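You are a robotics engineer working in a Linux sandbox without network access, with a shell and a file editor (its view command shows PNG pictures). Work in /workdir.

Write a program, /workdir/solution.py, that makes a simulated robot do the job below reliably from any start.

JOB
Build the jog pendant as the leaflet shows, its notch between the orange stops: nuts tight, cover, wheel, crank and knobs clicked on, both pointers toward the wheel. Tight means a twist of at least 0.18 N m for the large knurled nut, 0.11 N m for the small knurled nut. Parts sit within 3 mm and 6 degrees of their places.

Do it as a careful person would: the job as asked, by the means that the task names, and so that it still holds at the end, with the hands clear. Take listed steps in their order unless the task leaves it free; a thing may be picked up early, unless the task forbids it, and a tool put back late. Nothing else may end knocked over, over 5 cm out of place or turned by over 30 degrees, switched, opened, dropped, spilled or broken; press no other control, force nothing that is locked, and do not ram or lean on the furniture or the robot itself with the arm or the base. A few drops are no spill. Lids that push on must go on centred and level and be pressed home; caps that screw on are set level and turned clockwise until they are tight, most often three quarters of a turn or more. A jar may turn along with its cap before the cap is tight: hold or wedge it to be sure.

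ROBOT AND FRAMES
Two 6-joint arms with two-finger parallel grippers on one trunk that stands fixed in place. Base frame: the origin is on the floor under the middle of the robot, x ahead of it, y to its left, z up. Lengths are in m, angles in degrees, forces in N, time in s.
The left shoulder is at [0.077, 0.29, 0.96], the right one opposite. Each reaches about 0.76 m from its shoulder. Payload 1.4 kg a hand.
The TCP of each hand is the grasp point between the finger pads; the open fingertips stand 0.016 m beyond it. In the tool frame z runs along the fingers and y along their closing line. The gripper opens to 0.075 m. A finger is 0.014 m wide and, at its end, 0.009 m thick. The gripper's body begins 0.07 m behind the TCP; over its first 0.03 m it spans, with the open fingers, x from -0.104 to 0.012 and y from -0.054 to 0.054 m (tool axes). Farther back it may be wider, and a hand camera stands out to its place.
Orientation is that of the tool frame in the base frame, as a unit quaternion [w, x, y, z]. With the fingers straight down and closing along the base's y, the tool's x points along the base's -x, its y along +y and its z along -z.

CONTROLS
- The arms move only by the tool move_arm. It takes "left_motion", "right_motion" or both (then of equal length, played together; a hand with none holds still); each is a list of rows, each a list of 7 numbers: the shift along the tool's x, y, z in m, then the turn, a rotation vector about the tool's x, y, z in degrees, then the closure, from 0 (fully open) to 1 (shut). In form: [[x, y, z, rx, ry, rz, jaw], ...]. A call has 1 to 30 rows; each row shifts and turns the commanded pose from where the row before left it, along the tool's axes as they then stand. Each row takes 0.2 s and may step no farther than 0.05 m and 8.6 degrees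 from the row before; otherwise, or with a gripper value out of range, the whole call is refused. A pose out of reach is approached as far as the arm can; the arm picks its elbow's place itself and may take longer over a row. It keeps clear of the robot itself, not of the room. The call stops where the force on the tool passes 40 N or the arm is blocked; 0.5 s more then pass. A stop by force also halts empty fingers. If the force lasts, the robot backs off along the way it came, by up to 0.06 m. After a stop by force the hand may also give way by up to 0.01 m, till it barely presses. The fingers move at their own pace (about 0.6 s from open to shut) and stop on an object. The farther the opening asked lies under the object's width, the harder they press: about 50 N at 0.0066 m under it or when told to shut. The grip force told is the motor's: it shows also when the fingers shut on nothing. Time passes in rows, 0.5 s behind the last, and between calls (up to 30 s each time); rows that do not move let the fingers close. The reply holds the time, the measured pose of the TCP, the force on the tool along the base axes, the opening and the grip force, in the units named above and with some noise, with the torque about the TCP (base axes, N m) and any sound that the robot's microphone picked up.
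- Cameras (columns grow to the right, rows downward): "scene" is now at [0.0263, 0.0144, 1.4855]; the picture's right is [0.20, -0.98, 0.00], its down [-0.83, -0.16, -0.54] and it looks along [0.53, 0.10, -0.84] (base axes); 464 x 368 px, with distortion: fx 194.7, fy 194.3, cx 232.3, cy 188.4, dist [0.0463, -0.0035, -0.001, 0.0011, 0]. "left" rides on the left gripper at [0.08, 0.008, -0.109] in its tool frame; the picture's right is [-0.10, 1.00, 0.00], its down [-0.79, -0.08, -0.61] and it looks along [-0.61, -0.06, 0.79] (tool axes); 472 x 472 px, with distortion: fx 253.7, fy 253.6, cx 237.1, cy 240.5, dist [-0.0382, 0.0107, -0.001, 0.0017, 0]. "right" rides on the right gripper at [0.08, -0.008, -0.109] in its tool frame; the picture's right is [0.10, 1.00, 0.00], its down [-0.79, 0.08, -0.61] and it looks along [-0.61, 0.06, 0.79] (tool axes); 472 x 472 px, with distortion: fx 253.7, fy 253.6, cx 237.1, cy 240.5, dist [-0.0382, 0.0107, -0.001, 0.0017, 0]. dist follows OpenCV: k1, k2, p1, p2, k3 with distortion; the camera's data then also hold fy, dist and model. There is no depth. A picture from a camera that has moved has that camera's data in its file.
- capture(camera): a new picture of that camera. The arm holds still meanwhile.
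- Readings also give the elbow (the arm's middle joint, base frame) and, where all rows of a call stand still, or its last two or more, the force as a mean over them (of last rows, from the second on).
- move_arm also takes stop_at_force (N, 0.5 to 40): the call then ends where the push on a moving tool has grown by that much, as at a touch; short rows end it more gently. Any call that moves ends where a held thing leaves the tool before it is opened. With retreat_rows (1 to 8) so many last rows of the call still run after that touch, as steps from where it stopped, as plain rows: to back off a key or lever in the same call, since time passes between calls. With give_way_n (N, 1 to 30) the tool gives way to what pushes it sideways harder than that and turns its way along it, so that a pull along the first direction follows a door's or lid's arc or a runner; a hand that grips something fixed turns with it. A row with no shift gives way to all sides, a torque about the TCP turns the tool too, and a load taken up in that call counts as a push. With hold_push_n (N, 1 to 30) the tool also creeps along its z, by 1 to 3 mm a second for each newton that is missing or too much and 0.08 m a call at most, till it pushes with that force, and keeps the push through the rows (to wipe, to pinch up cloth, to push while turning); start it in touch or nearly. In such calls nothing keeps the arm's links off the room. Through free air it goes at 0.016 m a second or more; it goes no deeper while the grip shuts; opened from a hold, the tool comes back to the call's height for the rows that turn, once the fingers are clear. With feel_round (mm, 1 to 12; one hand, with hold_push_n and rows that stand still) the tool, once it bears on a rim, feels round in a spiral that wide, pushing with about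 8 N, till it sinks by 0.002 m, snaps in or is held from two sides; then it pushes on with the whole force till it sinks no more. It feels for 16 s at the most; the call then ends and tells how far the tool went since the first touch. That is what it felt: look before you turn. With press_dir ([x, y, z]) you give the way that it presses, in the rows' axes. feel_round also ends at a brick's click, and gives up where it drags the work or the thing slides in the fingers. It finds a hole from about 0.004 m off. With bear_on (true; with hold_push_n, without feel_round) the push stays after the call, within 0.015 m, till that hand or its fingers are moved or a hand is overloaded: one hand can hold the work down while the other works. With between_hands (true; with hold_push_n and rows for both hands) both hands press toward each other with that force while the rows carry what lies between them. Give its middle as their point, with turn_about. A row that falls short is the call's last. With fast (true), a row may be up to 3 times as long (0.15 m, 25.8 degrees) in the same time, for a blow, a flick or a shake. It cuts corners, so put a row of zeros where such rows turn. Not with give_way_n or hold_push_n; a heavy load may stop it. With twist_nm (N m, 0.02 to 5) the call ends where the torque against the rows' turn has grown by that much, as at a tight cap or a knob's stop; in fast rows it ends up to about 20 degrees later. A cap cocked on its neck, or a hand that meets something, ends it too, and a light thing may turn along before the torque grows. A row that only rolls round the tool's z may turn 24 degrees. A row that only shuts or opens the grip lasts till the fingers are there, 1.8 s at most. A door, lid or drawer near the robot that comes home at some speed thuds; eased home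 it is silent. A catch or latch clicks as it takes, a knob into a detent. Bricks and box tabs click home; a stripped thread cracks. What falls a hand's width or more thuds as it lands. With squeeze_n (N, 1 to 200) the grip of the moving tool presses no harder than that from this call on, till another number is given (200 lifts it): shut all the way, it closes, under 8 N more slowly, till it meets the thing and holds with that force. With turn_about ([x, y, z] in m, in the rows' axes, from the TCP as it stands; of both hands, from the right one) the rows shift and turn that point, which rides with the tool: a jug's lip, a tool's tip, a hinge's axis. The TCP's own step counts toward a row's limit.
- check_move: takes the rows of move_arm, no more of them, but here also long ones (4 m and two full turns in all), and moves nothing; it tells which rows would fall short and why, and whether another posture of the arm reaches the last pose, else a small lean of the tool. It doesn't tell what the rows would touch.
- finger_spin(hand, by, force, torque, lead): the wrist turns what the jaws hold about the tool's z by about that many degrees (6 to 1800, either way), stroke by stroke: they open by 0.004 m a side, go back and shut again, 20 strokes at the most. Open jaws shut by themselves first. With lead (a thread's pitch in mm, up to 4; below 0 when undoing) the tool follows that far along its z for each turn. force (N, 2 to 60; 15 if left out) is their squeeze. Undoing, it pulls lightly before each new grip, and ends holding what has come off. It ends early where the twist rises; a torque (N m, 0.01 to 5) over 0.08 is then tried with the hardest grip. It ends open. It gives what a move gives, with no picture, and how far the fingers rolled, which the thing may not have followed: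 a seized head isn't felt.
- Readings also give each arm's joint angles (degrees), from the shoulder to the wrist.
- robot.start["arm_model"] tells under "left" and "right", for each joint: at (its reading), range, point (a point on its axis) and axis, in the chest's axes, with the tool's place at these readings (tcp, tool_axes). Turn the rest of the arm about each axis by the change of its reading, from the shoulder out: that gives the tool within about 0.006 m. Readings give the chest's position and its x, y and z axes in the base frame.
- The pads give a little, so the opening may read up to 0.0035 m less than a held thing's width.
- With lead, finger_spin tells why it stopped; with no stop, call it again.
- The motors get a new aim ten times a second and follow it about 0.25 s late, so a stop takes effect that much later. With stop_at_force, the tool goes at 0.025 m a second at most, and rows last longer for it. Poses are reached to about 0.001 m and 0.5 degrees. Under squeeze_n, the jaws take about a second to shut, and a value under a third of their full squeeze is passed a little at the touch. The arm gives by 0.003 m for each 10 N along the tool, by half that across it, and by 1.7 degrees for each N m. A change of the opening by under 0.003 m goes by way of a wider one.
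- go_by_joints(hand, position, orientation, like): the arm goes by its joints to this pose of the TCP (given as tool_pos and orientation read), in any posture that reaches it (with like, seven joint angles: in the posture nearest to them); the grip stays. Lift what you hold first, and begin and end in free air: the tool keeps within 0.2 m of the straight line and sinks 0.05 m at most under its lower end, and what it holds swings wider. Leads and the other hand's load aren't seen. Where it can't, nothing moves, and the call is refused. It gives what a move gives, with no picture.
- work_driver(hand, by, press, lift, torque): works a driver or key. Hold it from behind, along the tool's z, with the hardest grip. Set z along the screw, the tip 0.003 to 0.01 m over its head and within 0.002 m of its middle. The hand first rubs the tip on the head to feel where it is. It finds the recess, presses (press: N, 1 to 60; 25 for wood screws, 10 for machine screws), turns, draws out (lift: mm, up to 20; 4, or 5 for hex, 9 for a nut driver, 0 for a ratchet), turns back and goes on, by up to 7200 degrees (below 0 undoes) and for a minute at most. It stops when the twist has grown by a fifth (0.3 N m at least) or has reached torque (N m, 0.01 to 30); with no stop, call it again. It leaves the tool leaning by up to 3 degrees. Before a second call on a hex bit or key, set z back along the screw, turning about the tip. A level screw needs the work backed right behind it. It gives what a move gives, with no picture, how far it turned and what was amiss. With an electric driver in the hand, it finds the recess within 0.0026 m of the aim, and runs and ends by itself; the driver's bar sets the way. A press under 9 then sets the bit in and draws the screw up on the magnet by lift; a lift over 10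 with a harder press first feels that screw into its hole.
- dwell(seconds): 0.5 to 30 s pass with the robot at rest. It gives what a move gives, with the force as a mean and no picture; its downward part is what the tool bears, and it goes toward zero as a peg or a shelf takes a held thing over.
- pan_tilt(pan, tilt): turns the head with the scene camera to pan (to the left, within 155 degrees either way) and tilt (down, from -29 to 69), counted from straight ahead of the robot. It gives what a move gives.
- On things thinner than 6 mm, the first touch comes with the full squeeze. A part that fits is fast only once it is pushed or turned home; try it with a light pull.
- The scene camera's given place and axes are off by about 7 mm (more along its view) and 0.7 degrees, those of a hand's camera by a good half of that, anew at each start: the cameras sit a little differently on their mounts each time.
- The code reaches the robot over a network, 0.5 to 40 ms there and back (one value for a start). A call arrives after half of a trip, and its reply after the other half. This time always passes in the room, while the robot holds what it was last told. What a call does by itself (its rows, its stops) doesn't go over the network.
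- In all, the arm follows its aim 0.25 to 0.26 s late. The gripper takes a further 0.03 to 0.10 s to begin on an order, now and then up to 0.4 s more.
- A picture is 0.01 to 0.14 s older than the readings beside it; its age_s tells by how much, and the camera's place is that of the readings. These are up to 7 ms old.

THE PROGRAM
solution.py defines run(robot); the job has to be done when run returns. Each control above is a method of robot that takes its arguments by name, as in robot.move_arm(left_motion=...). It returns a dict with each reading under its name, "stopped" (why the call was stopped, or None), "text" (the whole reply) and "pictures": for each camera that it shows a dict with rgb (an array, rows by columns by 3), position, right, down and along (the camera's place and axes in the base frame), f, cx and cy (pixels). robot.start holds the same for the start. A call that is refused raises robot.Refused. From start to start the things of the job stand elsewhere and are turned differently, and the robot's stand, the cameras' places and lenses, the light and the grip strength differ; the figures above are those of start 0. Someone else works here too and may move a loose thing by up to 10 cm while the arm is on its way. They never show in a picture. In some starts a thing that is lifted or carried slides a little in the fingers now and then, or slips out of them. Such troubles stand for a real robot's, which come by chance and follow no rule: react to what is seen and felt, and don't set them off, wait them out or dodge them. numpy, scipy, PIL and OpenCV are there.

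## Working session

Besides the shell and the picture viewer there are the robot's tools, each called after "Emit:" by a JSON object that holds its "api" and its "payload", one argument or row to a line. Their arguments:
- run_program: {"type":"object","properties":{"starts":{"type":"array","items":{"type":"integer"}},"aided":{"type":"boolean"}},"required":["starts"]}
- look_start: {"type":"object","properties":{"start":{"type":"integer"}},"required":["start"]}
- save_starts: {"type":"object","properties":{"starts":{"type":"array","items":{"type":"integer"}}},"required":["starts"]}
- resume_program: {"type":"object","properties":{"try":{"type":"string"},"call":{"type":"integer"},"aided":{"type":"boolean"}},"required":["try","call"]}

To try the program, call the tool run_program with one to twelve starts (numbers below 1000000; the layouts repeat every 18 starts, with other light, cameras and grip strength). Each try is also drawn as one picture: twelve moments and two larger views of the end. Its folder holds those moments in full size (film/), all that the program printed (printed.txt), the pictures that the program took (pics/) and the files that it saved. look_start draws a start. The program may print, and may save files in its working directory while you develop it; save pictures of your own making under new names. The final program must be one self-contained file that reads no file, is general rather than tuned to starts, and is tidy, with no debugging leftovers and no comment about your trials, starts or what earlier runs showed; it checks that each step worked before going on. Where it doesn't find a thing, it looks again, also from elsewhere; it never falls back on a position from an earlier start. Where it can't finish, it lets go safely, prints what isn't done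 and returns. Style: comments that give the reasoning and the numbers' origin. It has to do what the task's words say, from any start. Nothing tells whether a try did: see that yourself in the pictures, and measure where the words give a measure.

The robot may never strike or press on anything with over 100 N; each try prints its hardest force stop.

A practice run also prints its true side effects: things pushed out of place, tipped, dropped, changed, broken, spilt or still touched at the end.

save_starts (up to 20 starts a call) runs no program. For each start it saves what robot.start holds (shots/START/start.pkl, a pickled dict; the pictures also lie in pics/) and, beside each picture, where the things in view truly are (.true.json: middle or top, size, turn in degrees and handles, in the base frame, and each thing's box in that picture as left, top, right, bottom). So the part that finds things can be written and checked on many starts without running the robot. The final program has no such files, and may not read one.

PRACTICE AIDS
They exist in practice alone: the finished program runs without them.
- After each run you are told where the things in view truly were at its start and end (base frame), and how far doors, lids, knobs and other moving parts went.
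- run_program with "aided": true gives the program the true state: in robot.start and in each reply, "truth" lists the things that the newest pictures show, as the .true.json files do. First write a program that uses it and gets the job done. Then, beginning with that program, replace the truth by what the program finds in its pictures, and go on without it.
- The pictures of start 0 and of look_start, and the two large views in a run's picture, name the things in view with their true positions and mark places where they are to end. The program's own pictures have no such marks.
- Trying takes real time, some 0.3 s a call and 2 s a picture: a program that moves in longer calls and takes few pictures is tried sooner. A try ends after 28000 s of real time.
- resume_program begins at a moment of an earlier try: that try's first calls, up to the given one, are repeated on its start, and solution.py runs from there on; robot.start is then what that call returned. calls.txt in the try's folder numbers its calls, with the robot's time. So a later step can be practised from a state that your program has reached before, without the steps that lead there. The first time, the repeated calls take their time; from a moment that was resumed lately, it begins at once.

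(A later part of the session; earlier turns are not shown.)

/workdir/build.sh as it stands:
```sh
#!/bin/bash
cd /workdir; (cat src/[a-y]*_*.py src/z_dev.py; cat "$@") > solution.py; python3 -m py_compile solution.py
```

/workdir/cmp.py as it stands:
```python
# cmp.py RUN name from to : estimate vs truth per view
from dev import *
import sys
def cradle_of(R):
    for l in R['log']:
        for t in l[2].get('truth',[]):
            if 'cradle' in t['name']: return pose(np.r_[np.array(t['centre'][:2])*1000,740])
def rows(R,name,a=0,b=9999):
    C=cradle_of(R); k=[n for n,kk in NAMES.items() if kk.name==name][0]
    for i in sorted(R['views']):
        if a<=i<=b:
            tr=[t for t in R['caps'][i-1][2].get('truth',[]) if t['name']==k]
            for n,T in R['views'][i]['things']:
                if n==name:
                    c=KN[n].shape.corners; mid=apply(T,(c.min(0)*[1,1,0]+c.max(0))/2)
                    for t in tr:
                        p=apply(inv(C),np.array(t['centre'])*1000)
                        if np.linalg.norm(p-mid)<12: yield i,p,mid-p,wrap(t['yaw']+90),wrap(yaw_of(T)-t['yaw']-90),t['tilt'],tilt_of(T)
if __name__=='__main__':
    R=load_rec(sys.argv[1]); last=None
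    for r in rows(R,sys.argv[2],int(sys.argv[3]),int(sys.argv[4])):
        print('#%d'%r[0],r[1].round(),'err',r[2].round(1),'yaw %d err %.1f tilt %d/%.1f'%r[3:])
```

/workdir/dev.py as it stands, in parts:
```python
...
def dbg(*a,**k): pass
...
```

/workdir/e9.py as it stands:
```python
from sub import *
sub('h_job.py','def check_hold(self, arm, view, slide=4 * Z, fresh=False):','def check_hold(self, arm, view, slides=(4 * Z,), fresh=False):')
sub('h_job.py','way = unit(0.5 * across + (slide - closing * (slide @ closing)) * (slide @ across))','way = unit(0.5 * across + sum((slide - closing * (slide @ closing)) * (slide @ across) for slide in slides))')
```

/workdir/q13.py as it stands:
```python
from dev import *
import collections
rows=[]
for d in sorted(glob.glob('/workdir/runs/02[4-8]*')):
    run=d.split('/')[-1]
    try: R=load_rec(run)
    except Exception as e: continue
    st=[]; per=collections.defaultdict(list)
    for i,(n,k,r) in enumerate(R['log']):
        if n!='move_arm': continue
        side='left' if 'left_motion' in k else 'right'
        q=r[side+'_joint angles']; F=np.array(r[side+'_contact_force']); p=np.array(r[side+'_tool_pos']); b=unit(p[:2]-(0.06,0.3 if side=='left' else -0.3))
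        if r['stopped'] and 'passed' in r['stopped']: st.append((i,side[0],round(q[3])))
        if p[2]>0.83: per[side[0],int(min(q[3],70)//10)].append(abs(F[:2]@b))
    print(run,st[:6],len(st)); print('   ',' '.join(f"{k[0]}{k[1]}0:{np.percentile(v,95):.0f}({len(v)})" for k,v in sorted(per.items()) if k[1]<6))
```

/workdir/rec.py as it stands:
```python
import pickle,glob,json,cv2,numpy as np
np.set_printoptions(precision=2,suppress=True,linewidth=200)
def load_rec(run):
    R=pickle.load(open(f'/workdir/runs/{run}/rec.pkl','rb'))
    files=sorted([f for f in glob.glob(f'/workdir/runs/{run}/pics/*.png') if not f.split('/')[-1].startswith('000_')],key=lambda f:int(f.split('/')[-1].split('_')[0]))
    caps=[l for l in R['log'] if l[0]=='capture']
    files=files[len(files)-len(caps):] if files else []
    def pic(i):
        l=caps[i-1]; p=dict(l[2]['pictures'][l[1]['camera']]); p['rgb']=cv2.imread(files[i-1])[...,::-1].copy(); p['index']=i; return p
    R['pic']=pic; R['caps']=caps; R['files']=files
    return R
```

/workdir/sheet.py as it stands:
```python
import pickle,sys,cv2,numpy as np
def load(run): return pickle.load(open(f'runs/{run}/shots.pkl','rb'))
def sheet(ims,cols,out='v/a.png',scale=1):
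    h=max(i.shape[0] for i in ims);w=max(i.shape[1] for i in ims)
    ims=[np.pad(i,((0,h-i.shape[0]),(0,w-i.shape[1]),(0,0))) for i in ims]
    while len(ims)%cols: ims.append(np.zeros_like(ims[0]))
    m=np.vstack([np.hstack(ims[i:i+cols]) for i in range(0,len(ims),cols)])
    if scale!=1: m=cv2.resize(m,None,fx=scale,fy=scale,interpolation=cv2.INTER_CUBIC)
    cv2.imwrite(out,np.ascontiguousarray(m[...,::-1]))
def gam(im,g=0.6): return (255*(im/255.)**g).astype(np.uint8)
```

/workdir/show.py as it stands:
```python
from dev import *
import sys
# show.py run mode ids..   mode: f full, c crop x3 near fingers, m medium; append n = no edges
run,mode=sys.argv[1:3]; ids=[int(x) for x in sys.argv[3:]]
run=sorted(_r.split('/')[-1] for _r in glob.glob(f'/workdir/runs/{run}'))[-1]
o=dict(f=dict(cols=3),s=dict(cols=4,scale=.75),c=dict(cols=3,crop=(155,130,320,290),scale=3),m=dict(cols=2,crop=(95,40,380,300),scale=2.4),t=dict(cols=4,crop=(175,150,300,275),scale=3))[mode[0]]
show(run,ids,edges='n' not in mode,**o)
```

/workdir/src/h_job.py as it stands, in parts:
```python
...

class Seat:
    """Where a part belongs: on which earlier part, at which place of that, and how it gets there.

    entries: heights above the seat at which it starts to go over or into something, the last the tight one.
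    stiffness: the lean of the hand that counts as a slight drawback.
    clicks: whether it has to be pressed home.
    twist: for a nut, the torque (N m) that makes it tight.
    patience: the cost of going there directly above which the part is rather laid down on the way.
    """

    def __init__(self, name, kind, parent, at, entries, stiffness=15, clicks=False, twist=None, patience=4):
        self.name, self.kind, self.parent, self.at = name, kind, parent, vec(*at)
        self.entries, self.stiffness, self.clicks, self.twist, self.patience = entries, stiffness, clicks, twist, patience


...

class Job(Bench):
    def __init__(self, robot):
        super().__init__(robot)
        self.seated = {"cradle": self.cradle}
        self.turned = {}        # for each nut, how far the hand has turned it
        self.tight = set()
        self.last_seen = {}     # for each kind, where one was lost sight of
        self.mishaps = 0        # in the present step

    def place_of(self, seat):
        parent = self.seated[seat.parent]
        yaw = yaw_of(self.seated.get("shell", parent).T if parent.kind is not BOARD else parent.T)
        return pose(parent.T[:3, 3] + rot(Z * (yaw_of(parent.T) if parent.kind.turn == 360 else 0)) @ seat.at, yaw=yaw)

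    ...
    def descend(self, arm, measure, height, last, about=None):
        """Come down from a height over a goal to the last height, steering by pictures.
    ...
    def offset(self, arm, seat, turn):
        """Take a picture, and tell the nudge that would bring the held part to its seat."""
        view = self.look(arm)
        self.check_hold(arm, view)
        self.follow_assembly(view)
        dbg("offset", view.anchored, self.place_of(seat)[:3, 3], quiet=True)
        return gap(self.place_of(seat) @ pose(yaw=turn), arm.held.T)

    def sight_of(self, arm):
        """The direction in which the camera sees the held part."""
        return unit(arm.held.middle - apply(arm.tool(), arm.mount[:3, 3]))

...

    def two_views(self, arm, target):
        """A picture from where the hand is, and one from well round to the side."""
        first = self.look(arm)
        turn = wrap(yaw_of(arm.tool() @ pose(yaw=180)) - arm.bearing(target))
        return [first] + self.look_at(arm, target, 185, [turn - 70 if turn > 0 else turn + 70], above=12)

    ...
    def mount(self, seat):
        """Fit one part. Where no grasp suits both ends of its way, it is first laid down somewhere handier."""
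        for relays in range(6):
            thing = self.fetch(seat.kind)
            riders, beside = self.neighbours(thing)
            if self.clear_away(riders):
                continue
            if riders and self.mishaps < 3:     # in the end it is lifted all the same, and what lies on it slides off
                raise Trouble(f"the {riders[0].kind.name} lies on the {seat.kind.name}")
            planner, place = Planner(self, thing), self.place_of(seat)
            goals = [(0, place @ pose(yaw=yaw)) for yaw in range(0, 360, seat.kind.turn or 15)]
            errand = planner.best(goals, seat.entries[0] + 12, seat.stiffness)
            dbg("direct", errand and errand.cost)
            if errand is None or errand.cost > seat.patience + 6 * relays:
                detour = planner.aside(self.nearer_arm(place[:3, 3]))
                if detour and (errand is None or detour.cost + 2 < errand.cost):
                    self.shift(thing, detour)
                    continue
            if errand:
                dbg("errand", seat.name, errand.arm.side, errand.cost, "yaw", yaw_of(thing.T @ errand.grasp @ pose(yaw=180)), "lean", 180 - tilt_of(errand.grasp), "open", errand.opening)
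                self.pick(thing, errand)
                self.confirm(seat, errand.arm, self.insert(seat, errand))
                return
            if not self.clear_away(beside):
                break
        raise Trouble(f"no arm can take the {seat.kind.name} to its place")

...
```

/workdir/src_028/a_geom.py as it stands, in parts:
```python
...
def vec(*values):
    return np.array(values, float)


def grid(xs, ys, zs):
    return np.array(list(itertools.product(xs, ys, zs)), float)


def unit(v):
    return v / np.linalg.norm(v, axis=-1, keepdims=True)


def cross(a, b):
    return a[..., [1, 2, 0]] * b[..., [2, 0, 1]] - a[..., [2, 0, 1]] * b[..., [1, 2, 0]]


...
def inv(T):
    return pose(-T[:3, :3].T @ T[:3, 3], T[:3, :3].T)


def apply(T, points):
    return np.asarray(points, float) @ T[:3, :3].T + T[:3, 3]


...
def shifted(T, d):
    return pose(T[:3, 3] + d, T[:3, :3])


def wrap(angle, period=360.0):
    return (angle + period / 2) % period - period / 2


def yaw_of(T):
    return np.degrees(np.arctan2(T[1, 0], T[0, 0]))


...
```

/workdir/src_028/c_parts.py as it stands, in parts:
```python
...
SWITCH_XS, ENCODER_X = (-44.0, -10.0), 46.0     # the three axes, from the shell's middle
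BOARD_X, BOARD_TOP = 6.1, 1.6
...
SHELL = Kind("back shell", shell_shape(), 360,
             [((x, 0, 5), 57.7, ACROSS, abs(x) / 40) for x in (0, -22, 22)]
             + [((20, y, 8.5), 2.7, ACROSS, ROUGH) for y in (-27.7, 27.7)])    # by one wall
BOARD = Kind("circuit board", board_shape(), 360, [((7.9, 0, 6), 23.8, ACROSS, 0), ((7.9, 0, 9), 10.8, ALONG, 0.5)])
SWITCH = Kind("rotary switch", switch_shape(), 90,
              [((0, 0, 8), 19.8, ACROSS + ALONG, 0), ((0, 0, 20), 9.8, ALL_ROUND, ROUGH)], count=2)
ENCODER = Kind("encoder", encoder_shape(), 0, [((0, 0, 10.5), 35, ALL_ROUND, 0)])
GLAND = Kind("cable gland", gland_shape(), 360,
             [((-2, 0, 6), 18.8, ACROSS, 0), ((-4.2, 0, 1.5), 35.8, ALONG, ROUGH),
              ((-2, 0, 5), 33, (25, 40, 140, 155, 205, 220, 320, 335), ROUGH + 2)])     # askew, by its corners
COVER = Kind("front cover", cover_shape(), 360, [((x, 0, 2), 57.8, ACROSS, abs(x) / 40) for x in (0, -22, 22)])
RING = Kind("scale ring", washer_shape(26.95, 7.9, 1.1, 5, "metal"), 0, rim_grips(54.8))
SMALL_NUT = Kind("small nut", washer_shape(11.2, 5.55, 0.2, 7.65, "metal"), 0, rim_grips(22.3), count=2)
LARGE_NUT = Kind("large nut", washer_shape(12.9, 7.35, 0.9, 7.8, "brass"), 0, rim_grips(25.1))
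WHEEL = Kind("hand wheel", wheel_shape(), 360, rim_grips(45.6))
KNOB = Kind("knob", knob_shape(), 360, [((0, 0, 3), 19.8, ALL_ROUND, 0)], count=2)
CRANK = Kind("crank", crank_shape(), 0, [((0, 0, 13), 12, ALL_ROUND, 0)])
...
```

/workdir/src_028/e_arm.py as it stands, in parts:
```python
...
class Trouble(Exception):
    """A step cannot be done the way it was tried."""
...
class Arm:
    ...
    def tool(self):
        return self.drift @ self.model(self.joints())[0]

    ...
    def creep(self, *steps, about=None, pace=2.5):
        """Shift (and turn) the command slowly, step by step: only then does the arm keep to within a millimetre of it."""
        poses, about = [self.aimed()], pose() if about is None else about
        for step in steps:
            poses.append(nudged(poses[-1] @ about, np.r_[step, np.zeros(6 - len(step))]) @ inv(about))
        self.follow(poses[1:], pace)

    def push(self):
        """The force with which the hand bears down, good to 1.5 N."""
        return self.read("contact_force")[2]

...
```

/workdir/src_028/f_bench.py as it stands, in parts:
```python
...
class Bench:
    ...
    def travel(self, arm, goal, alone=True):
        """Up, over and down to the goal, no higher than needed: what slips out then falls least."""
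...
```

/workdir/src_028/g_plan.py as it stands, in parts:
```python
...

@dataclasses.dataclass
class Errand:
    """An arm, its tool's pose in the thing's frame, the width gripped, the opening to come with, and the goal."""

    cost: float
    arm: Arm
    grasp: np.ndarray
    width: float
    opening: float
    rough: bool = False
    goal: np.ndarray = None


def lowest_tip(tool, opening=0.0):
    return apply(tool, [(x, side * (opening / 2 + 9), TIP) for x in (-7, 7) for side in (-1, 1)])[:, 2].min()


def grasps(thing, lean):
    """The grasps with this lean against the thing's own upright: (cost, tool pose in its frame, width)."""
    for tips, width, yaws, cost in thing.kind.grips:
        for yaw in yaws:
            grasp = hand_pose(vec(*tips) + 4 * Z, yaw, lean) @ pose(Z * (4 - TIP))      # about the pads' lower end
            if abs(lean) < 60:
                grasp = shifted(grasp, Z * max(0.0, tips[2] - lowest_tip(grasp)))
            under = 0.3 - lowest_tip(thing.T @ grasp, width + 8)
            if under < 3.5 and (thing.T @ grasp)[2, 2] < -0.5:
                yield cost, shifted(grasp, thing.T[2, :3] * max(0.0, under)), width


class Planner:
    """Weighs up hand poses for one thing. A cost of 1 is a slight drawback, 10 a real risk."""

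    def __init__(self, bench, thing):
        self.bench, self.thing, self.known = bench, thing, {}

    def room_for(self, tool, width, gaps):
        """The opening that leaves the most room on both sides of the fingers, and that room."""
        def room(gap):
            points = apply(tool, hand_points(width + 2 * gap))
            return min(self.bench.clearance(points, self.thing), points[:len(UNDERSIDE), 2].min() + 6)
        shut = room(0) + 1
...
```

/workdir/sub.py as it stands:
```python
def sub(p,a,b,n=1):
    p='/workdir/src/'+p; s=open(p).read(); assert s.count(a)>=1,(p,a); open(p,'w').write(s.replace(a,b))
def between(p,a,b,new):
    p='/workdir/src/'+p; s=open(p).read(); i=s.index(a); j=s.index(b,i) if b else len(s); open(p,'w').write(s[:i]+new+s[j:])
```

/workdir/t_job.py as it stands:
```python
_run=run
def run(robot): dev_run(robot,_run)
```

```bash
cd /workdir && cat > e10.py <<'EOF'
from sub import *
between('h_job.py','class Seat:','class Job(Bench):','''@dataclasses.dataclass
class Seat:
    """Where a part belongs: on which earlier part, at which place of that, and how it gets there.

    ledges: heights above the seat at which the part is caught if it is off by more than their play (in x, y).
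    stiffness: the lean of the hand that counts as a slight drawback.
    clicks: whether it has to be pressed home.
    twist: for a nut, the torque (N m) that makes it tight.
    patience: the cost of going there directly above which the part is rather laid down on the way.
    """

    name: str
    kind: Kind
    parent: str
    at: tuple
    ledges: dict
    stiffness: float = 15
    clicks: bool = False
    twist: float = None
    patience: float = 4

    @property
    def entry(self):
        return max(self.ledges)


# The ledges are the rims of the seats, the tops of the shafts and the shoulders of the bushings; their play is
# the clearance and what the chamfers add to it.
SEATS = [
    Seat("shell", SHELL, "cradle", (0, 0, 14.3), {8.6: 2}),
    Seat("board", BOARD, "shell", (BOARD_X + 0.3, 0, 7.3), {10.2: (5, 1.8), 6.5: 1.5}),
    Seat("near switch", SWITCH, "board", (SWITCH_XS[0] - BOARD_X, 0, BOARD_TOP), {4.7: 1.5}),
    Seat("far switch", SWITCH, "board", (SWITCH_XS[1] - BOARD_X, 0, BOARD_TOP), {4.7: 1.5}),
    Seat("encoder", ENCODER, "board", (ENCODER_X - BOARD_X, 0, BOARD_TOP), {4.4: 2.2}),
    Seat("gland", GLAND, "shell", (-84.8, 0, 4.8), {13: (1, 9), 10.3: (9, 0.75)}, 40),
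    Seat("cover", COVER, "shell", (0, 0, 18.1), {36: 3.5, 17: 1.5}, 8, clicks=True),
    Seat("ring", RING, "encoder", (0, 0, 22.1), {23: 5.5, 13.5: 1.8}),
    Seat("near nut", SMALL_NUT, "near switch", (0, 0, 25.3), {14.8: 3.3, 5.3: 1.3}, twist=0.11),
    Seat("far nut", SMALL_NUT, "far switch", (0, 0, 25.3), {14.8: 3.3, 5.3: 1.3}, twist=0.11),
    Seat("large nut", LARGE_NUT, "encoder", (0, 0, 31.1), {14.8: 5.3, 4.8: 1.4}, twist=0.18),
    Seat("wheel", WHEEL, "encoder", (0, 0, 37), {9: 1.5}, 10, clicks=True),
    Seat("near knob", KNOB, "near switch", (0, 0, 31.2), {8.8: 1.5}, 8, clicks=True),
    Seat("far knob", KNOB, "far switch", (0, 0, 31.2), {8.8: 1.5}, 8, clicks=True),
    Seat("crank", CRANK, "wheel", (0, -15, 5.7), {8: 1.2}, 25, clicks=True, patience=20),    # it is hard to stand it up
]
FLOORS = (0, 13, 24, 45)        # what a stray part may lie on: the mat, the cover or cradle, the board, the pendant


class Doubt:
    """How far a held part may be from where the pictures put it, as weights on a grid of errors.

    A picture tells the part's direction well and its distance badly. The height at which it comes to rest tells
    that, since it can only stand on the ledge to which its true offset leads.
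    """

    def __init__(self, sight, along):
        side, across = unit(cross(sight, Z)), np.arange(-2.4, 2.5, 0.4)
        steps = grid(np.arange(-8, 8.1, 0.4), across, across)
        self.errors = steps @ np.array([sight, side, cross(sight, side)])
        self.prior = (1 + np.square(steps / (along, 0.55, 0.55)) / 4).prod(axis=1) ** -2.5      # with long tails
        self.prior /= self.prior.sum()
        self.weights = self.prior

    def aim(self):
        """The sideways offset, as pictured, at which the part is likeliest to go in."""
        level = self.errors * (1, 1, 0)
        best = level[self.weights.argmax()]
        for _ in range(8):      # a landing scatters by 0.6 mm, and the seats have a little more play than that
            near = self.weights * np.exp(-0.5 * np.square((level - best) / 0.9).sum(axis=1))
            best = near @ level / near.sum()
        return -best

    def landed(self, offset, ledges):
        """Learn from the offset at which the part seems to stand; returns the chance that it is home, and its height."""
        true, passing, caught = offset + self.errors, 1.0, 0.0

        def stands_at(height):
            return np.exp(-0.5 * ((true[:, 2] - height) / 0.9) ** 2)

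        for height, play in ledges.items():     # even within the play it may stick on a chamfer
            catching = 0.1 + 0.9 * ndtr(3 * (np.linalg.norm(true[:, :2] / play, axis=1) - 1))
            caught = caught + passing * catching * (0.03 + stands_at(height - 0.3))
            passing = passing * (1 - catching)
        home = (0.02 + passing) * stands_at(0.2) * self.weights
        weights = home + caught * self.weights
        chance, self.weights = home.sum() / weights.sum(), 0.97 * weights / weights.sum() + 0.03 * self.prior
        return chance, self.weights @ true[:, 2]


''')
between('h_job.py','    def sight_of(self, arm):','    def two_views(','''    def press(self, arm, most, lean=(0, 0), done=lambda: False):
        """Bear down harder step by step, leaning sideways, till it is done or pushes with the most; then ease off."""
        step, count = np.r_[lean, -4], 0
        while count < most / 1.5 and arm.push() < most and not done():
            arm.creep(step * (count < 3, count < 3, 1))
            count += 1
        dbg("pressed", count, arm.push())
        arm.creep(-step * (min(count, 3), min(count, 3), count), pace=5)

    def insert(self, seat, errand):
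        """Take the held part to its seat and put it in, lifting it and aiming anew as long as it is caught on a ledge.

        The heights are those commanded. The arm is soft: it bears down with 0.5 N for each mm that it is held up.
        """
        arm, turn = errand.arm, yaw_of(inv(self.place_of(seat)) @ errand.goal)
        ledge, height, clicks, hops, aim = seat.entry, seat.entry + 12, self.link.clicks, 0, np.zeros(6)

        def measure():
            if self.link.clicks < clicks:
                raise Trouble("a part has sprung off")
            return self.offset(arm, seat, turn)

        def clicked():
            return self.link.clicks > clicks

        self.travel(arm, shifted(errand.goal, Z * height) @ inv(arm.hold))
        sight = unit(arm.held.middle - apply(arm.tool(), arm.mount[:3, 3]))
        doubt = Doubt(sight, 0.6 if seat.kind.radius > 40 else 1.4)
        for _ in range(20):
            last_aim, aim = aim, np.r_[doubt.aim(), 0, 0, 0]
            if hops % 4 == 0:
                height = ledge + 3 - self.descend(arm, lambda: measure() + aim, height, ledge + 3, arm.hold)[2]
            else:       # half of where it has landed is chance
                mend = 0.5 * (miss + last_aim) + aim - last_aim
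                arm.creep(mend * (1, 1, 0, 1, 1, 1) + (0, 0, 2, 0, 0, 0), -Z * 7, about=arm.hold)
                height = ledge + 3
            arm.creep(Z * (ledge - 4 - height), pace=1)
            # It is lowered till it is held up; but over a ledge that is much lower, it is aimed anew first.
            height, floor = ledge - 4, max([-7] + [lower + 3 for lower in seat.ledges if lower < ledge - 15])
            while True:
                step = 8.5 if height - floor > 11.5 else height - floor
                arm.creep(-Z * step)
                height, miss = height - step, measure()
                held_up = -miss[2] > height + 6.5
                if held_up or height < floor + 0.1:
                    break
            if floor > 0 and not held_up:
                ledge, hops = floor - 3, 0
                continue
            hops += 1
            chance, stand = doubt.landed(-miss[:3], seat.ledges)
            dbg("landed", seat.name, hops, miss, arm.push(), "aim", aim[:2], "home", chance, "stand", stand)
            inside = stand < min(seat.ledges) - 2
            if seat.clicks and inside and not clicked():
                self.press(arm, 16, done=clicked)
            elif seat.parent in ("cradle", "shell", "board") and not seat.clicks and chance < 0.9 and (inside or hops % 3 == 0):
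                # On a chamfer, a harder push that leans toward the seat slides it in. The loose switches and
                # the encoder would tip under such a push on what goes over them.
                self.press(arm, 10, 2 * unit(miss[:2] + doubt.aim()[:2]))
                before, miss = miss, measure()
                if miss[2] > before[2] + 1.2:
                    chance, stand = doubt.landed(-miss[:3], seat.ledges)
                dbg("shoved", seat.name, miss, arm.push(), "home", chance)
            if clicked() if seat.clicks else chance > 0.7:
                return turn
            ledge = min([top for top in seat.ledges if top > stand - 2.5], default=seat.entry)
            ledge = max(top for top in seat.ledges if top < ledge + 5)
            arm.creep(Z * (ledge + 8 - height))
            height = ledge + 8
        raise Trouble(f"the {seat.name} does not go into its place")

''')
sub('h_job.py','seat.entries[0] + 12, seat.stiffness','seat.entry + 12, seat.stiffness')
EOF
python3 e10.py && ./build.sh t_job.py && cat > q18.py <<'EOF'
# offline simulation of the Doubt logic
from dev import *
rng=np.random.default_rng(0)
for seat in SEATS:
    res=[]
    for trial in range(150):
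        el=np.radians(rng.choice([56,41])); sight=vec(np.cos(el),0.05,-np.sin(el)); sight=unit(sight)
        big=seat.kind.radius>40
        e=sight*rng.standard_t(3)*(0.6 if big else 1.4)+rng.normal(0,0.5,3); D=Doubt(sight,0.6 if big else 1.4); out=None
        for hop in range(20):
            m=D.aim()+np.r_[rng.normal(0,0.7,2),0]; t=m+e; z=0
            for h,p in seat.ledges.items():
                if np.linalg.norm(t[:2]/p)>1+rng.normal(0,0.15) or rng.random()<0.07: z=h; break
            if z==0:
                p=np.min([np.ones(2)*p for p in seat.ledges.values()],axis=0)*0.5; t[:2]=np.clip(t[:2],-p,p)
            t[2]=z; ch,st=D.landed(t-e+rng.normal(0,0.4,3),seat.ledges)
            if (z==0 if seat.clicks else ch>0.7): out=(hop+1,z==0); break
        res.append(out or (21,False))
    res=np.array(res); print(seat.name,'hops mean %.1f p95 %d'%(res[:,0].mean(),np.percentile(res[:,0],95)),'false home',((res[:,1]==0)&(res[:,0]<21)).sum(),'gave up',(res[:,0]==21).sum())
EOF
python3 q18.py
```

```text
shell hops mean 1.4 p95 3 false home 0 gave up 0
board hops mean 1.7 p95 5 false home 0 gave up 0
near switch hops mean 2.3 p95 5 false home 5 gave up 2
far switch hops mean 2.0 p95 4 false home 3 gave up 1
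encoder hops mean 1.6 p95 3 false home 3 gave up 0
gland hops mean 3.5 p95 10 false home 0 gave up 1
cover hops mean 1.7 p95 4 false home 0 gave up 1
ring hops mean 1.7 p95 3 false home 0 gave up 1
near nut hops mean 2.7 p95 6 false home 1 gave up 1
far nut hops mean 2.6 p95 5 false home 1 gave up 1
large nut hops mean 2.3 p95 5 false home 2 gave up 0
wheel hops mean 2.1 p95 4 false home 0 gave up 1
near knob hops mean 2.3 p95 5 false home 0 gave up 0
far knob hops mean 2.2 p95 6 false home 0 gave up 2
crank hops mean 2.8 p95 6 false home 0 gave up 2
```

```bash
cd /workdir && python3 - <<'EOF'
from dev import *
R=load_rec('028_start4'); print(R['log'][0][2]['arm_model']['left']['range'])
EOF
grep -nE "TROUBLE|relay|errand|direct|DONE" runs/028_start4/log.txt | cut -d: -f2- | cut -c1-150 | tail -62; python3 q13.py | tail -14 | cut -c1-200
```

```text
[[-148.0, 173.0], [-88.0, 118.0], [0.0, 0.0], [2.0, 175.0], [-88.0, 88.0], [2.0, 178.0], [-118.0, 118.0]]
 272  374s direct 0.79
 272  374s errand far switch left 0.79 yaw 42.20 lean 10.00 open 33.80
 322  433s DONE far switch 0 
 327  440s direct 0.52
 327  440s errand encoder left 0.52 yaw -29.96 lean 10.00 open 49
 378  498s DONE encoder 0 
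 382  506s direct None
 382  506s relay cable gland left 11.12 [-70.0 310.0 0.0] -90.00
 415  552s direct 1.76
 415  552s errand gland left 1.76 yaw -89.51 lean 10.00 open 32.80
 488  653s DONE gland 0 
 493  664s direct None
 493  664s relay front cover right 3.09 [-85.0 145.0 0.0] -90.00
 511  702s TROUBLE the right arm was stopped: stopped in row 2 (right hand): the force on the tool passed its limit at 40 N (the readings are from aft
 531  740s direct 1.10
 531  740s errand cover left 1.10 yaw -119.73 lean 0.00 open 71.80
 575  799s DONE cover 1 cover [0 0 39] 0 0
 580  809s direct 1.84
 580  809s errand ring right 1.84 yaw 15.02 lean 20.00 open 68.80
 640  883s DONE ring 1 cover [0 0 39] 0 0
 644  890s direct 2.59
 644  890s errand near nut right 2.59 yaw 44.99 lean 10.00 open 36.30
 685  940s DONE near nut 1 cover [0 0 39] 0 0 d nut [-44 0 52] 63 0
 857 1222s DONE near nut 1 cover [0 0 39] 0 0 d nut [-44 0 49] 68 0
 864 1238s direct 0.48
 864 1238s errand far nut right 0.48 yaw -15.02 lean 10.00 open 36.30
 874 1250s TROUBLE the right arm was stopped: stopped in row 4 (right hand): the force on the tool passed its limit at 40 N (the readings are from aft
 878 1255s TROUBLE the right arm was stopped: stopped in row 1 (right hand): the force on the tool passed its limit at 40 N (the readings are from aft
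 881 1259s TROUBLE the right arm was stopped: stopped in row 5 (right hand): the force on the tool passed its limit at 40 N (the readings are from aft
 897 1282s direct 1.68
 897 1282s errand far nut right 1.68 yaw -90.03 lean 10.00 open 36.30
 905 1295s TROUBLE the right arm was stopped: stopped in row 4 (right hand): the force on the tool passed its limit at 40 N (the readings are from aft
 908 1299s TROUBLE the right arm was stopped: stopped in row 5 (right hand): the force on the tool passed its limit at 40 N (the readings are from aft
 912 1303s TROUBLE the right arm was stopped: stopped in row 2 (right hand): the force on the tool passed its limit at 40 N (the readings are from aft
 916 1308s TROUBLE the right arm was stopped: stopped in row 5 (right hand): the force on the tool passed its limit at 40 N (the readings are from aft
 924 1321s direct 2.45
 924 1321s errand far nut right 2.45 yaw -59.98 lean 20.00 open 36.30
 980 1392s DONE far nut 1 cover [0 0 39] 0 0 d nut [-44 0 49] 68 0 d nut [-10 0 52] 70 0
 983 1397s TROUBLE the right arm was stopped: out of reach
1090 1577s DONE far nut 1 cover [0 0 39] 0 0 d nut [-44 0 49] 68 0 d nut [-10 0 49] 78 0
1106 1605s direct 1.81
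1106 1605s errand large nut right 1.81 yaw 10.62 lean 20.00 open 39.10
1132 1636s TROUBLE the fingers did not get the large nut properly
1139 1648s direct 1.85
1139 1648s errand large nut right 1.85 yaw -18.82 lean 20.00 open 39.10
1196 1722s DONE large nut 1 cover [0 0 39] 0 0 d nut [46 0 58] 42 0 d nut [-44 0 49] 68 0 d nut [-10 0 49] 78 0
1375 2010s DONE large nut 1 cover [0 0 39] 0 0 d nut [46 0 55] 31 0 d nut [-44 0 49] 68 0 d nut [-10 0 49] 78 0
1380 2021s direct 2.84
1380 2021s errand wheel right 2.84 yaw -70.70 lean 0.00 open 59.60
1397 2046s TROUBLE the right arm was stopped: stopped in row 2 (right hand): the force on the tool passed its limit at 40 N (the readings are from aft
1401 2057s TROUBLE the right arm was stopped: stopped in row 3 (right hand): the force on the tool passed its limit at 40 N (the readings are from aft
1404 2062s TROUBLE the right arm was stopped: stopped in row 9 (right hand): the force on the tool passed its limit at 40 N (the readings are from aft
1407 2067s TROUBLE the right arm was stopped: stopped in row 10 (right hand): the force on the tool passed its limit at 40 N (the readings are from af
1410 2071s TROUBLE the right arm was stopped: stopped in row 8 (right hand): the force on the tool passed its limit at 40 N (the readings are from aft
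1413 2075s TROUBLE the right arm was stopped: stopped in row 8 (right hand): the force on the tool passed its limit at 40 N (the readings are from aft
1416 2080s TROUBLE the right arm was stopped: stopped in row 10 (right hand): the force on the tool passed its limit at 40 N (the readings are from af
1419 2084s TROUBLE the right arm was stopped: stopped in row 8 (right hand): the force on the tool passed its limit at 40 N (the readings are from aft
1422 2089s TROUBLE the right arm was stopped: stopped in row 10 (right hand): the force on the tool passed its limit at 40 N (the readings are from af
1425 2093s TROUBLE the right arm was stopped: stopped in row 7 (right hand): the force on the tool passed its limit at 40 N (the readings are from aft
1428 2097s TROUBLE the right arm was stopped: stopped in row 9 (right hand): the force on the tool passed its limit at 40 N (the readings are from aft
1431 2101s TROUBLE the right arm was stopped: stopped in row 8 (right hand): the force on the tool passed its limit at 40 N (the readings are from aft
1434 2106s TROUBLE the right arm was stopped: stopped in row 7 (right hand): the force on the tool passed its limit at 40 N (the readings are from aft
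027_start9 [] 0
    l30:11(10) l40:13(38) l50:13(13) r20:11(15) r30:12(7) r40:12(34) r50:13(5)
028_start0 [] 0
    l20:4(4) l30:13(19) l40:13(13) l50:8(8) r20:7(1) r30:12(1) r40:1(1) r50:10(21)
028_start10 [(720, 'l', 114)] 1
    l20:9(12) l30:7(11) l40:11(24) l50:11(23) r20:10(4) r30:14(5) r40:7(8) r50:10(9)
028_start11 [] 0
    l20:9(8) l30:8(6) l40:8(17) l50:10(7) r20:9(4) r30:12(7) r40:9(10) r50:11(6)
028_start2 [] 0
    l30:12(6) l40:11(6) l50:10(4) r30:3(2) r40:12(2) r50:6(5)
028_start4 [(81, 'r', 34), (84, 'r', 34), (511, 'r', 24), (874, 'r', 34), (878, 'r', 36), (881, 'r', 34)] 24
    l10:1(2) l20:6(8) l30:9(5) l40:10(15) l50:10(18) r20:24(7) r30:15(50) r40:11(27) r50:9(39)
028_start9 [] 0
    l30:13(6) l40:7(2) l50:4(2) r20:6(3) r30:10(5) r40:12(88) r50:8(10)
```

```bash
cd /workdir && W=170 ./lg 028_start0 555 700 "look|refit|>>" | head -50; python3 - <<'EOF'
from cmp import *
R=load_rec('028_start0'); C=cradle_of(R)
for t in R['caps'][-1][2]['truth']: print(t['name'],apply(inv(C),np.array(t['centre'])*1000).round(),wrap(t['yaw']+90),t['tilt'])
print(len(R['caps']))
EOF
```

```text
555 742s hold 0.66 0.00 [-0.2 0 -0.1 0.6 0.1 -0.1] open 57.10 #224
557 743s hold 0.67 0.00 [0 0 0 0.0 0.1 -0.0] open 57.10 #225
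560 750s >> move_arm stopped in row 8 (left hand): the held thing left the tool; the commanded pose is now the measured one
560 750s TROUBLE the left arm was stopped: stopped in row 8 (left hand): the held thing left the tool; the commanded pose is now the measured one
564 754s found | missing front cover
568 761s found | missing front cover
572 768s found cover 0.36 | missing
577 785s inspect front cover 0.36 [-0.5 -1.8 2.2 1.3 -0.6 -0.3] tilt 1.43 [-24.9 -66.1 8.8] #232
577 785s direct None
577 785s TROUBLE no arm can take the front cover to its place
583 798s inspect front cover 0.38 [0.1 0.2 -0.4 0.9 -0.5 0.1] tilt 2.40 [-24.9 -66.0 8.5] #234
583 798s direct None
583 798s TROUBLE no arm can take the front cover to its place
589 812s inspect front cover 0.38 [0.1 -0.1 0.3 0.4 -0.2 0.0] tilt 2.88 [-24.8 -66.1 8.8] #236
589 812s direct None
589 812s TROUBLE no arm can take the front cover to its place
595 825s inspect front cover 0.37 [0.1 -0.1 0.5 0.3 -0.3 -0.0] tilt 3.25 [-24.7 -66.2 9.3] #238
595 825s direct None
595 825s TROUBLE no arm can take the front cover to its place
601 838s inspect front cover 0.38 [0.2 0 -0.1 0.2 -0.3 0.0] tilt 3.56 [-24.5 -66.3 9.2] #240
601 838s direct None
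601 838s TROUBLE no arm can take the front cover to its place
607 850s inspect front cover 0.38 [0.3 0.9 -0.3 1.1 -0.3 0.0] tilt 4.65 [-24.2 -65.5 8.9] #242
607 850s direct None
607 850s TROUBLE no arm can take the front cover to its place
613 863s inspect front cover 0.38 [-0.3 0.2 0.7 0.9 -0.2 0.0] tilt 5.57 [-24.6 -65.4 9.6] #244
613 863s direct None
613 863s TROUBLE no arm can take the front cover to its place
back shell [ 0.  0. 23.] 0.0 0
circuit board [ 6.  0. 30.] -1.0 0
round encoder [46. -2. 46.] 80.0 0
rotary switch [-44.   0.  43.] 89.0 0
rotary switch [-10.   0.  43.] -1.0 0
cable gland [-89.   0.  25.] 0.0 3
scale ring [ -57. -190.    5.] -7.0 5
front cover [-26. -66.  22.] -23.0 36
large knurled nut [ -21. -193.    8.] 152.0 19
hand wheel [  63. -181.    7.] 8.0 0
crank handle [ 137. -205.   13.] -118.0 0
small knurled nut [  12. -240.    4.] 70.0 0
small knurled nut [  83. -259.    4.] -31.0 0
selector knob [111. -94.   8.] 5.0 0
selector knob [211. -74.   8.] 0.0 0
assembly cradle [ 0.  0. 12.] 0.0 0
244
```

```bash
cd /workdir && python3 show.py 028_start0 f 226 228 230 231 232 244 && echo ok
```

```text
ok
```

View /workdir/v/a.png

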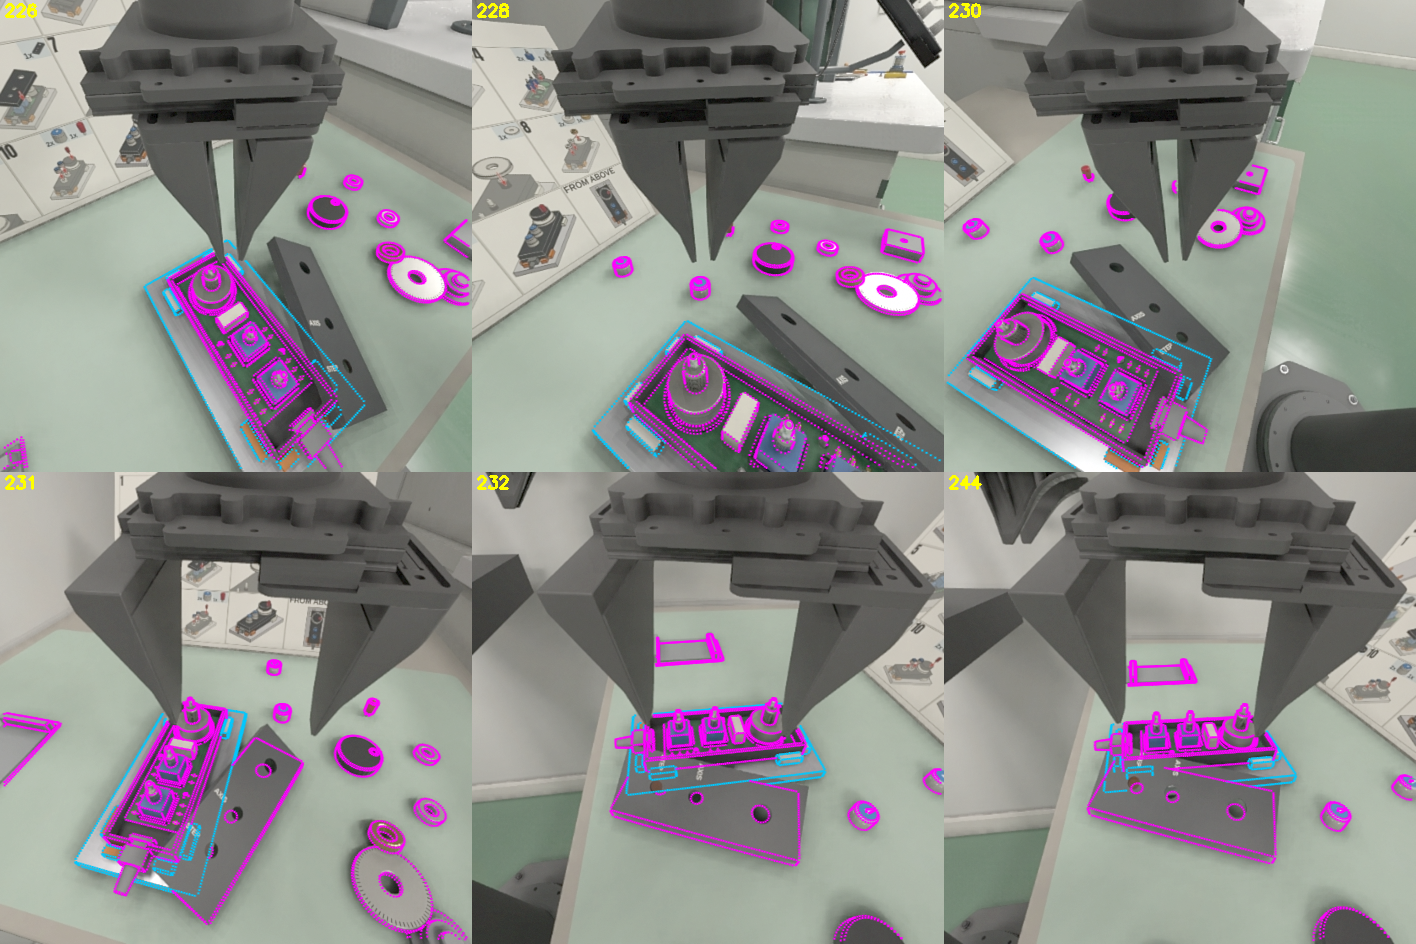

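```bash
cd /workdir && W=170 ./lg 028_start4 1092 1140 "look|>>" | head -40; grep -h "inspect" runs/02[78]*/log.txt | awk '{print $4,$5,$6,$7,$(NF-5),$(NF-4),$(NF-1)}' | sort | awk '{printf "%s; ",$0} END{print ""}' | sed 's/\[[-0-9.]*//g' | cut -c1-6000
```

```text
1096 1589s inspect large nut 0.29 [2.6 3.0 2.6 0 0 -0.0] tilt 0.05 [52.4 -189.5 4.3] #388
1100 1596s found e nut 0.66 | missing board rest
1106 1605s inspect large nut 0.60 [0.3 2.9 -7.5 0 0 0.0] tilt 14.75 [52.5 -189.1 5.4] #391
1106 1605s direct 1.81
1106 1605s errand large nut right 1.81 yaw 10.62 lean 20.00 open 39.10
1111 1617s refit large nut 0.44 [50.0 -188.8 -0.3] q=0.44 n=100 #392
1111 1617s descend 24.57 [-3.6 -2.7 -4.2 -2.3 1.6 0.8]
1113 1619s refit large nut 0.44 [50.3 -188.4 -1.1] q=0.44 n=100 #393
1113 1619s descend 16.57 [0.7 1.8 -0.6 -1.6 1.6 0.3]
1115 1621s refit large nut 0.67 [51.2 -188.1 -0.5] q=0.67 n=99 #394
1115 1621s descend 16.57 [2.9 3.7 1.2 -7.3 6.3 -0.1]
1117 1623s refit large nut 0.68 [50.1 -189.0 0.6] q=0.68 n=99 #395
1117 1623s descend 16.57 [-0.2 2.1 0.5 -6.2 4.1 -0.2]
1119 1624s refit large nut 0.67 [50.4 -188.8 0.2] q=0.67 n=99 #396
1119 1624s descend 16.57 [1.0 2.1 0.1 -4.4 2.6 -0.1]
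1121 1627s refit large nut 0.66 [50.1 -189.1 0.5] q=0.66 n=99 #397
1121 1627s descend 16.57 [-0.9 0.1 2.9 -2.6 2.1 -0.3]
1123 1629s refit large nut 0.66 [49.7 -188.7 0.3] q=0.66 n=99 #398
1123 1629s descend 16.57 [0.2 0.1 2.9 -1.6 1.8 0.2]
1125 1630s refit large nut 0.66 [49.7 -189.2 0.8] q=0.66 n=99 #399
1125 1630s descend 16.57 [0.4 0.5 2.4 -0.5 0.6 0.2]
1127 1632s refit large nut 0.64 [49.9 -188.6 0.0] q=0.64 n=99 #400
1129 1633s refit large nut 0.62 [50.5 -187.4 -1.0] q=0.62 n=99 #401
1130 1633s refit large nut 0.62 [50.8 -187.5 -1.2] q=0.62 n=99 #402
1130 1633s down [1.0 -0.4 -1.2 0.2 0.6 0.1] tips 3.36 2.20
1131 1634s grip 0.00 25.10
1132 1636s TROUBLE the fingers did not get the large nut properly
1139 1648s inspect large nut 0.47 [2.4 -3.5 22.3 14.0 2.9 -0.0] tilt 14.95 [53.3 -192.0 24.9] #404
1139 1648s direct 1.85
1139 1648s errand large nut right 1.85 yaw -18.82 lean 20.00 open 39.10
back shell 0.49  tilt 0.28 8.9]; back shell 0.52  tilt 0.99 7.2]; back shell 0.55  tilt 0.55 10.3]; back shell 0.55  tilt 2.65 13.1]; back shell 0.55  tilt 0.66 9.3]; back shell 0.57  tilt 0.55 8.8]; back shell 0.57  tilt 0.80 10.0]; back shell 0.57  tilt 0.33 9.7]; back shell 0.58  tilt 0.42 9.8]; back shell 0.58  tilt 0.65 10.1]; back shell 0.58  tilt 0.53 8.5]; back shell 0.58  tilt 0.72 10.4]; back shell 0.59  tilt 0.57 10.3]; back shell 0.59  tilt 0.59 10.3]; back shell 0.61  tilt 0.44 8.3]; back shell 0.63  tilt 0.37 8.2]; back shell 0.63  tilt 0.34 8.1]; back shell 0.63  tilt 0.64 9.0]; back shell 0.64  tilt 0.46 8.0]; back shell 0.64  tilt 0.57 9.0]; back shell 0.64  tilt 0.73 8.3]; back shell 0.64  tilt 0.77 8.0]; back shell 0.65  tilt 0.50 8.1]; back shell 0.66  tilt 0.73 8.0]; cable gland 0.36  tilt 0.23 7.3]; cable gland 0.38  tilt 0.11 7.5]; cable gland 0.41  tilt 0.49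 6.3]; cable gland 0.41  tilt 0.34 6.7]; cable gland 0.41  tilt 1.21 6.3]; cable gland 0.42  tilt 0.43 6.4]; cable gland 0.42  tilt 0.06 6.8]; cable gland 0.42  tilt 0.37 6.6]; cable gland 0.42  tilt 0.32 6.2]; cable gland 0.44  tilt 0.52 6.3]; cable gland 0.45  tilt 0.46 6.2]; cable gland 0.45  tilt 0.30 6.2]; cable gland 0.45  tilt 0.11 6.4]; cable gland 0.46  tilt 0.18 6.8]; cable gland 0.47  tilt 0.61 6.6]; cable gland 0.48  tilt 0.07 6.2]; cable gland 0.49  tilt 0.50 6.2]; cable gland 0.50  tilt 0.18 8.2]; cable gland 0.51  tilt 0.59 7.8]; cable gland 0.51  tilt 0.03 6.1]; cable gland 0.51  tilt 0.22 5.4]; cable gland 0.52  tilt 1.31 8.3]; cable gland 0.52  tilt 0.76 7.7]; cable gland 0.55  tilt 0.28 8.4]; circuit board 0.12  tilt 1.22 8.6]; circuit board 0.42  tilt 7.02 21.4]; circuit board 0.46  tilt 1.24 21.6]; circuit board 0.53  tilt 0.71 7.8]; circuit board 0.53  tilt 1.18 9.2]; circuit board 0.55  tilt 0.97 7.6]; circuit board 0.56  tilt 15.05 18.0]; circuit board 0.57  tilt 0.84 9.3]; circuit board 0.58  tilt 1.19 9.9]; circuit board 0.59  tilt 1.07 23.8]; circuit board 0.60  tilt 1.33 23.5]; circuit board 0.61  tilt 1.37 22.2]; circuit board 0.62  tilt 0.39 6.5]; circuit board 0.64  tilt 4.64 24.7]; circuit board 0.64  tilt 4.81 25.0]; circuit board 0.64  tilt 0.64 9.8]; circuit board 0.66  tilt 0.53 9.9]; circuit board 0.66  tilt 0.76 9.5]; crank 0.53  -0.8 tilt 0.16 12.7]; crank 0.59  -1.0 tilt 0.15 13.3]; encoder 0.39  2.9 tilt 0.39 21.3]; encoder 0.49  -1.0 tilt 0.78 20.9]; encoder 0.51  -1.7 tilt 0.24 23.3]; encoder 0.52  -0.1 tilt 0.24 23.2]; encoder 0.52  -0.3 tilt 0.49 23.0]; encoder 0.52  -2.3 tilt 0.40 24.0]; encoder 0.54  0.2 tilt 0.42 24.5]; encoder 0.55  2.1 tilt 0.33 22.9]; encoder 0.57  -0.4 tilt 0.47 22.8]; encoder 0.58  -0.2 tilt 0.45 22.9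]; encoder 0.60  0.2 tilt 0.33 22.6]; encoder 0.61  -0.3 tilt 0.36 22.0]; front cover 0.36  tilt 1.43 8.8]; front cover 0.37  tilt 3.25 9.3]; front cover 0.38  tilt 5.57 9.6]; front cover 0.38  tilt 2.40 8.5]; front cover 0.38  tilt 2.88 8.8]; front cover 0.38  tilt 3.56 9.2]; front cover 0.38  tilt 4.65 8.9]; front cover 0.55  tilt 0.62 5.9]; front cover 0.63  tilt 1.01 5.3]; front cover 0.63  tilt 1.34 5.8]; front cover 0.64  tilt 4.53 14.6]; front cover 0.64  tilt 1.47 8.5]; front cover 0.64  tilt 1.16 6.0]; front cover 0.64  tilt 1.25 5.2]; front cover 0.64  tilt 0.87 5.2]; front cover 0.64  tilt 1.20 5.6]; front cover 0.66  tilt 0.85 5.3]; front cover 0.66  tilt 2.76 9.0]; front cover 0.67  tilt 0.66 5.3]; front cover 0.67  tilt 1.77 5.5]; front cover 0.68  tilt 0.65 6.6]; front cover 0.68  tilt 0.61 6.0]; front cover 0.68  tilt 0.33 6.6]; front cover 0.69  tilt 1.84 6.4]; front cover 0.69  tilt 1.77 6.9]; front cover 0.69  tilt 1.25 6.6]; front cover 0.69  tilt 0.37 6.8]; front cover 0.70  tilt 0.41 6.2]; hand wheel 0.01  tilt 0.28 6.9]; hand wheel 0.46  tilt 0.44 9.6]; hand wheel 0.61  tilt 0.51 7.8]; hand wheel 0.64  tilt 0.76 9.2]; hand wheel 0.64  tilt 0.74 9.4]; hand wheel 0.64  tilt 0.38 6.8]; hand wheel 0.65  tilt 0.07 8.8]; hand wheel 0.66  tilt 0.43 8.2]; knob 0.01  -5.2 tilt 0.38 8.0]; knob 0.42  -0.8 tilt 0.28 8.2]; knob 0.44  -0.0 tilt 0.52 8.4]; knob 0.46  -0.5 tilt 0.30 8.4]; knob 0.48  -1.2 tilt 0.58 9.1]; knob 0.53  -0.4 tilt 0.41 8.3]; knob 0.55  2.8 tilt 1.11 7.6]; knob 0.55  -0.9 tilt 0.38 7.6]; knob 0.57  1.8 tilt 0.99 7.1]; knob 0.58  1.2 tilt 0.22 7.4]; knob 0.59  2.1 tilt 0.41 6.9]; knob 0.60  -0.2 tilt 0.38 8.2]; knob 0.61  -0.5 tilt 0.16 7.8]; knob 0.61  2.3 tilt 3.29 8.2]; knob 0.62  -0.2 tilt 0.39 8.2]; knob 0.64  0.2 tilt 1.36 8.4]; knob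 0.64  1.4 tilt 0.91 8.7]; knob 0.66  -1.3 tilt 0.16 8.1]; large nut 0.29  tilt 0.05 4.3]; large nut 0.47  tilt 14.95 24.9]; large nut 0.53  tilt 0.09 4.9]; large nut 0.60  tilt 14.75 5.4]; large nut 0.62  tilt 17.27 7.7]; large nut 0.63  tilt 0.13 4.1]; large nut 0.64  tilt 16.47 60.8]; large nut 0.64  tilt 6.96 5.9]; rotary switch 0.32  tilt 0.10 21.0]; rotary switch 0.34  tilt 0.03 19.9]; rotary switch 0.34  tilt 0.50 20.0]; rotary switch 0.35  tilt 0.37 21.2]; rotary switch 0.35  tilt 0.61 20.8]; rotary switch 0.40  tilt 0.29 20.0]; rotary switch 0.41  tilt 0.30 20.3]; rotary switch 0.42  tilt 0.27 20.7]; rotary switch 0.43  tilt 0.48 20.3]; rotary switch 0.44  tilt 0.41 20.8]; rotary switch 0.44  tilt 0.14 19.8]; rotary switch 0.46  tilt 0.42 20.6]; rotary switch 0.46  tilt 0.10 21.3]; rotary switch 0.47  tilt 0.65 20.5]; rotary switch 0.47  tilt 0.14 20.3]; rotary switch 0.49  tilt 0.34 21.6]; rotary switch 0.51  tilt 2.07 20.5]; rotary switch 0.52  tilt 2.73 21.2]; rotary switch 0.55  tilt 0.61 20.5]; rotary switch 0.57  tilt 0.40 19.7]; rotary switch 0.57  tilt 0.42 19.2]; rotary switch 0.57  tilt 0.25 20.6]; rotary switch 0.58  tilt 0.31 18.9]; rotary switch 0.58  tilt 0.24 18.5]; rotary switch 0.58  tilt 1.97 44.9]; rotary switch 0.58  tilt 0.23 21.4]; rotary switch 0.59  tilt 0.20 20.4]; rotary switch 0.59  tilt 0.20 20.4]; rotary switch 0.60  tilt 0.17 46.7]; rotary switch 0.61  tilt 1.04 19.9]; rotary switch 0.62  tilt 0.25 19.8]; rotary switch 0.62  tilt 1.21 20.5]; 
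```

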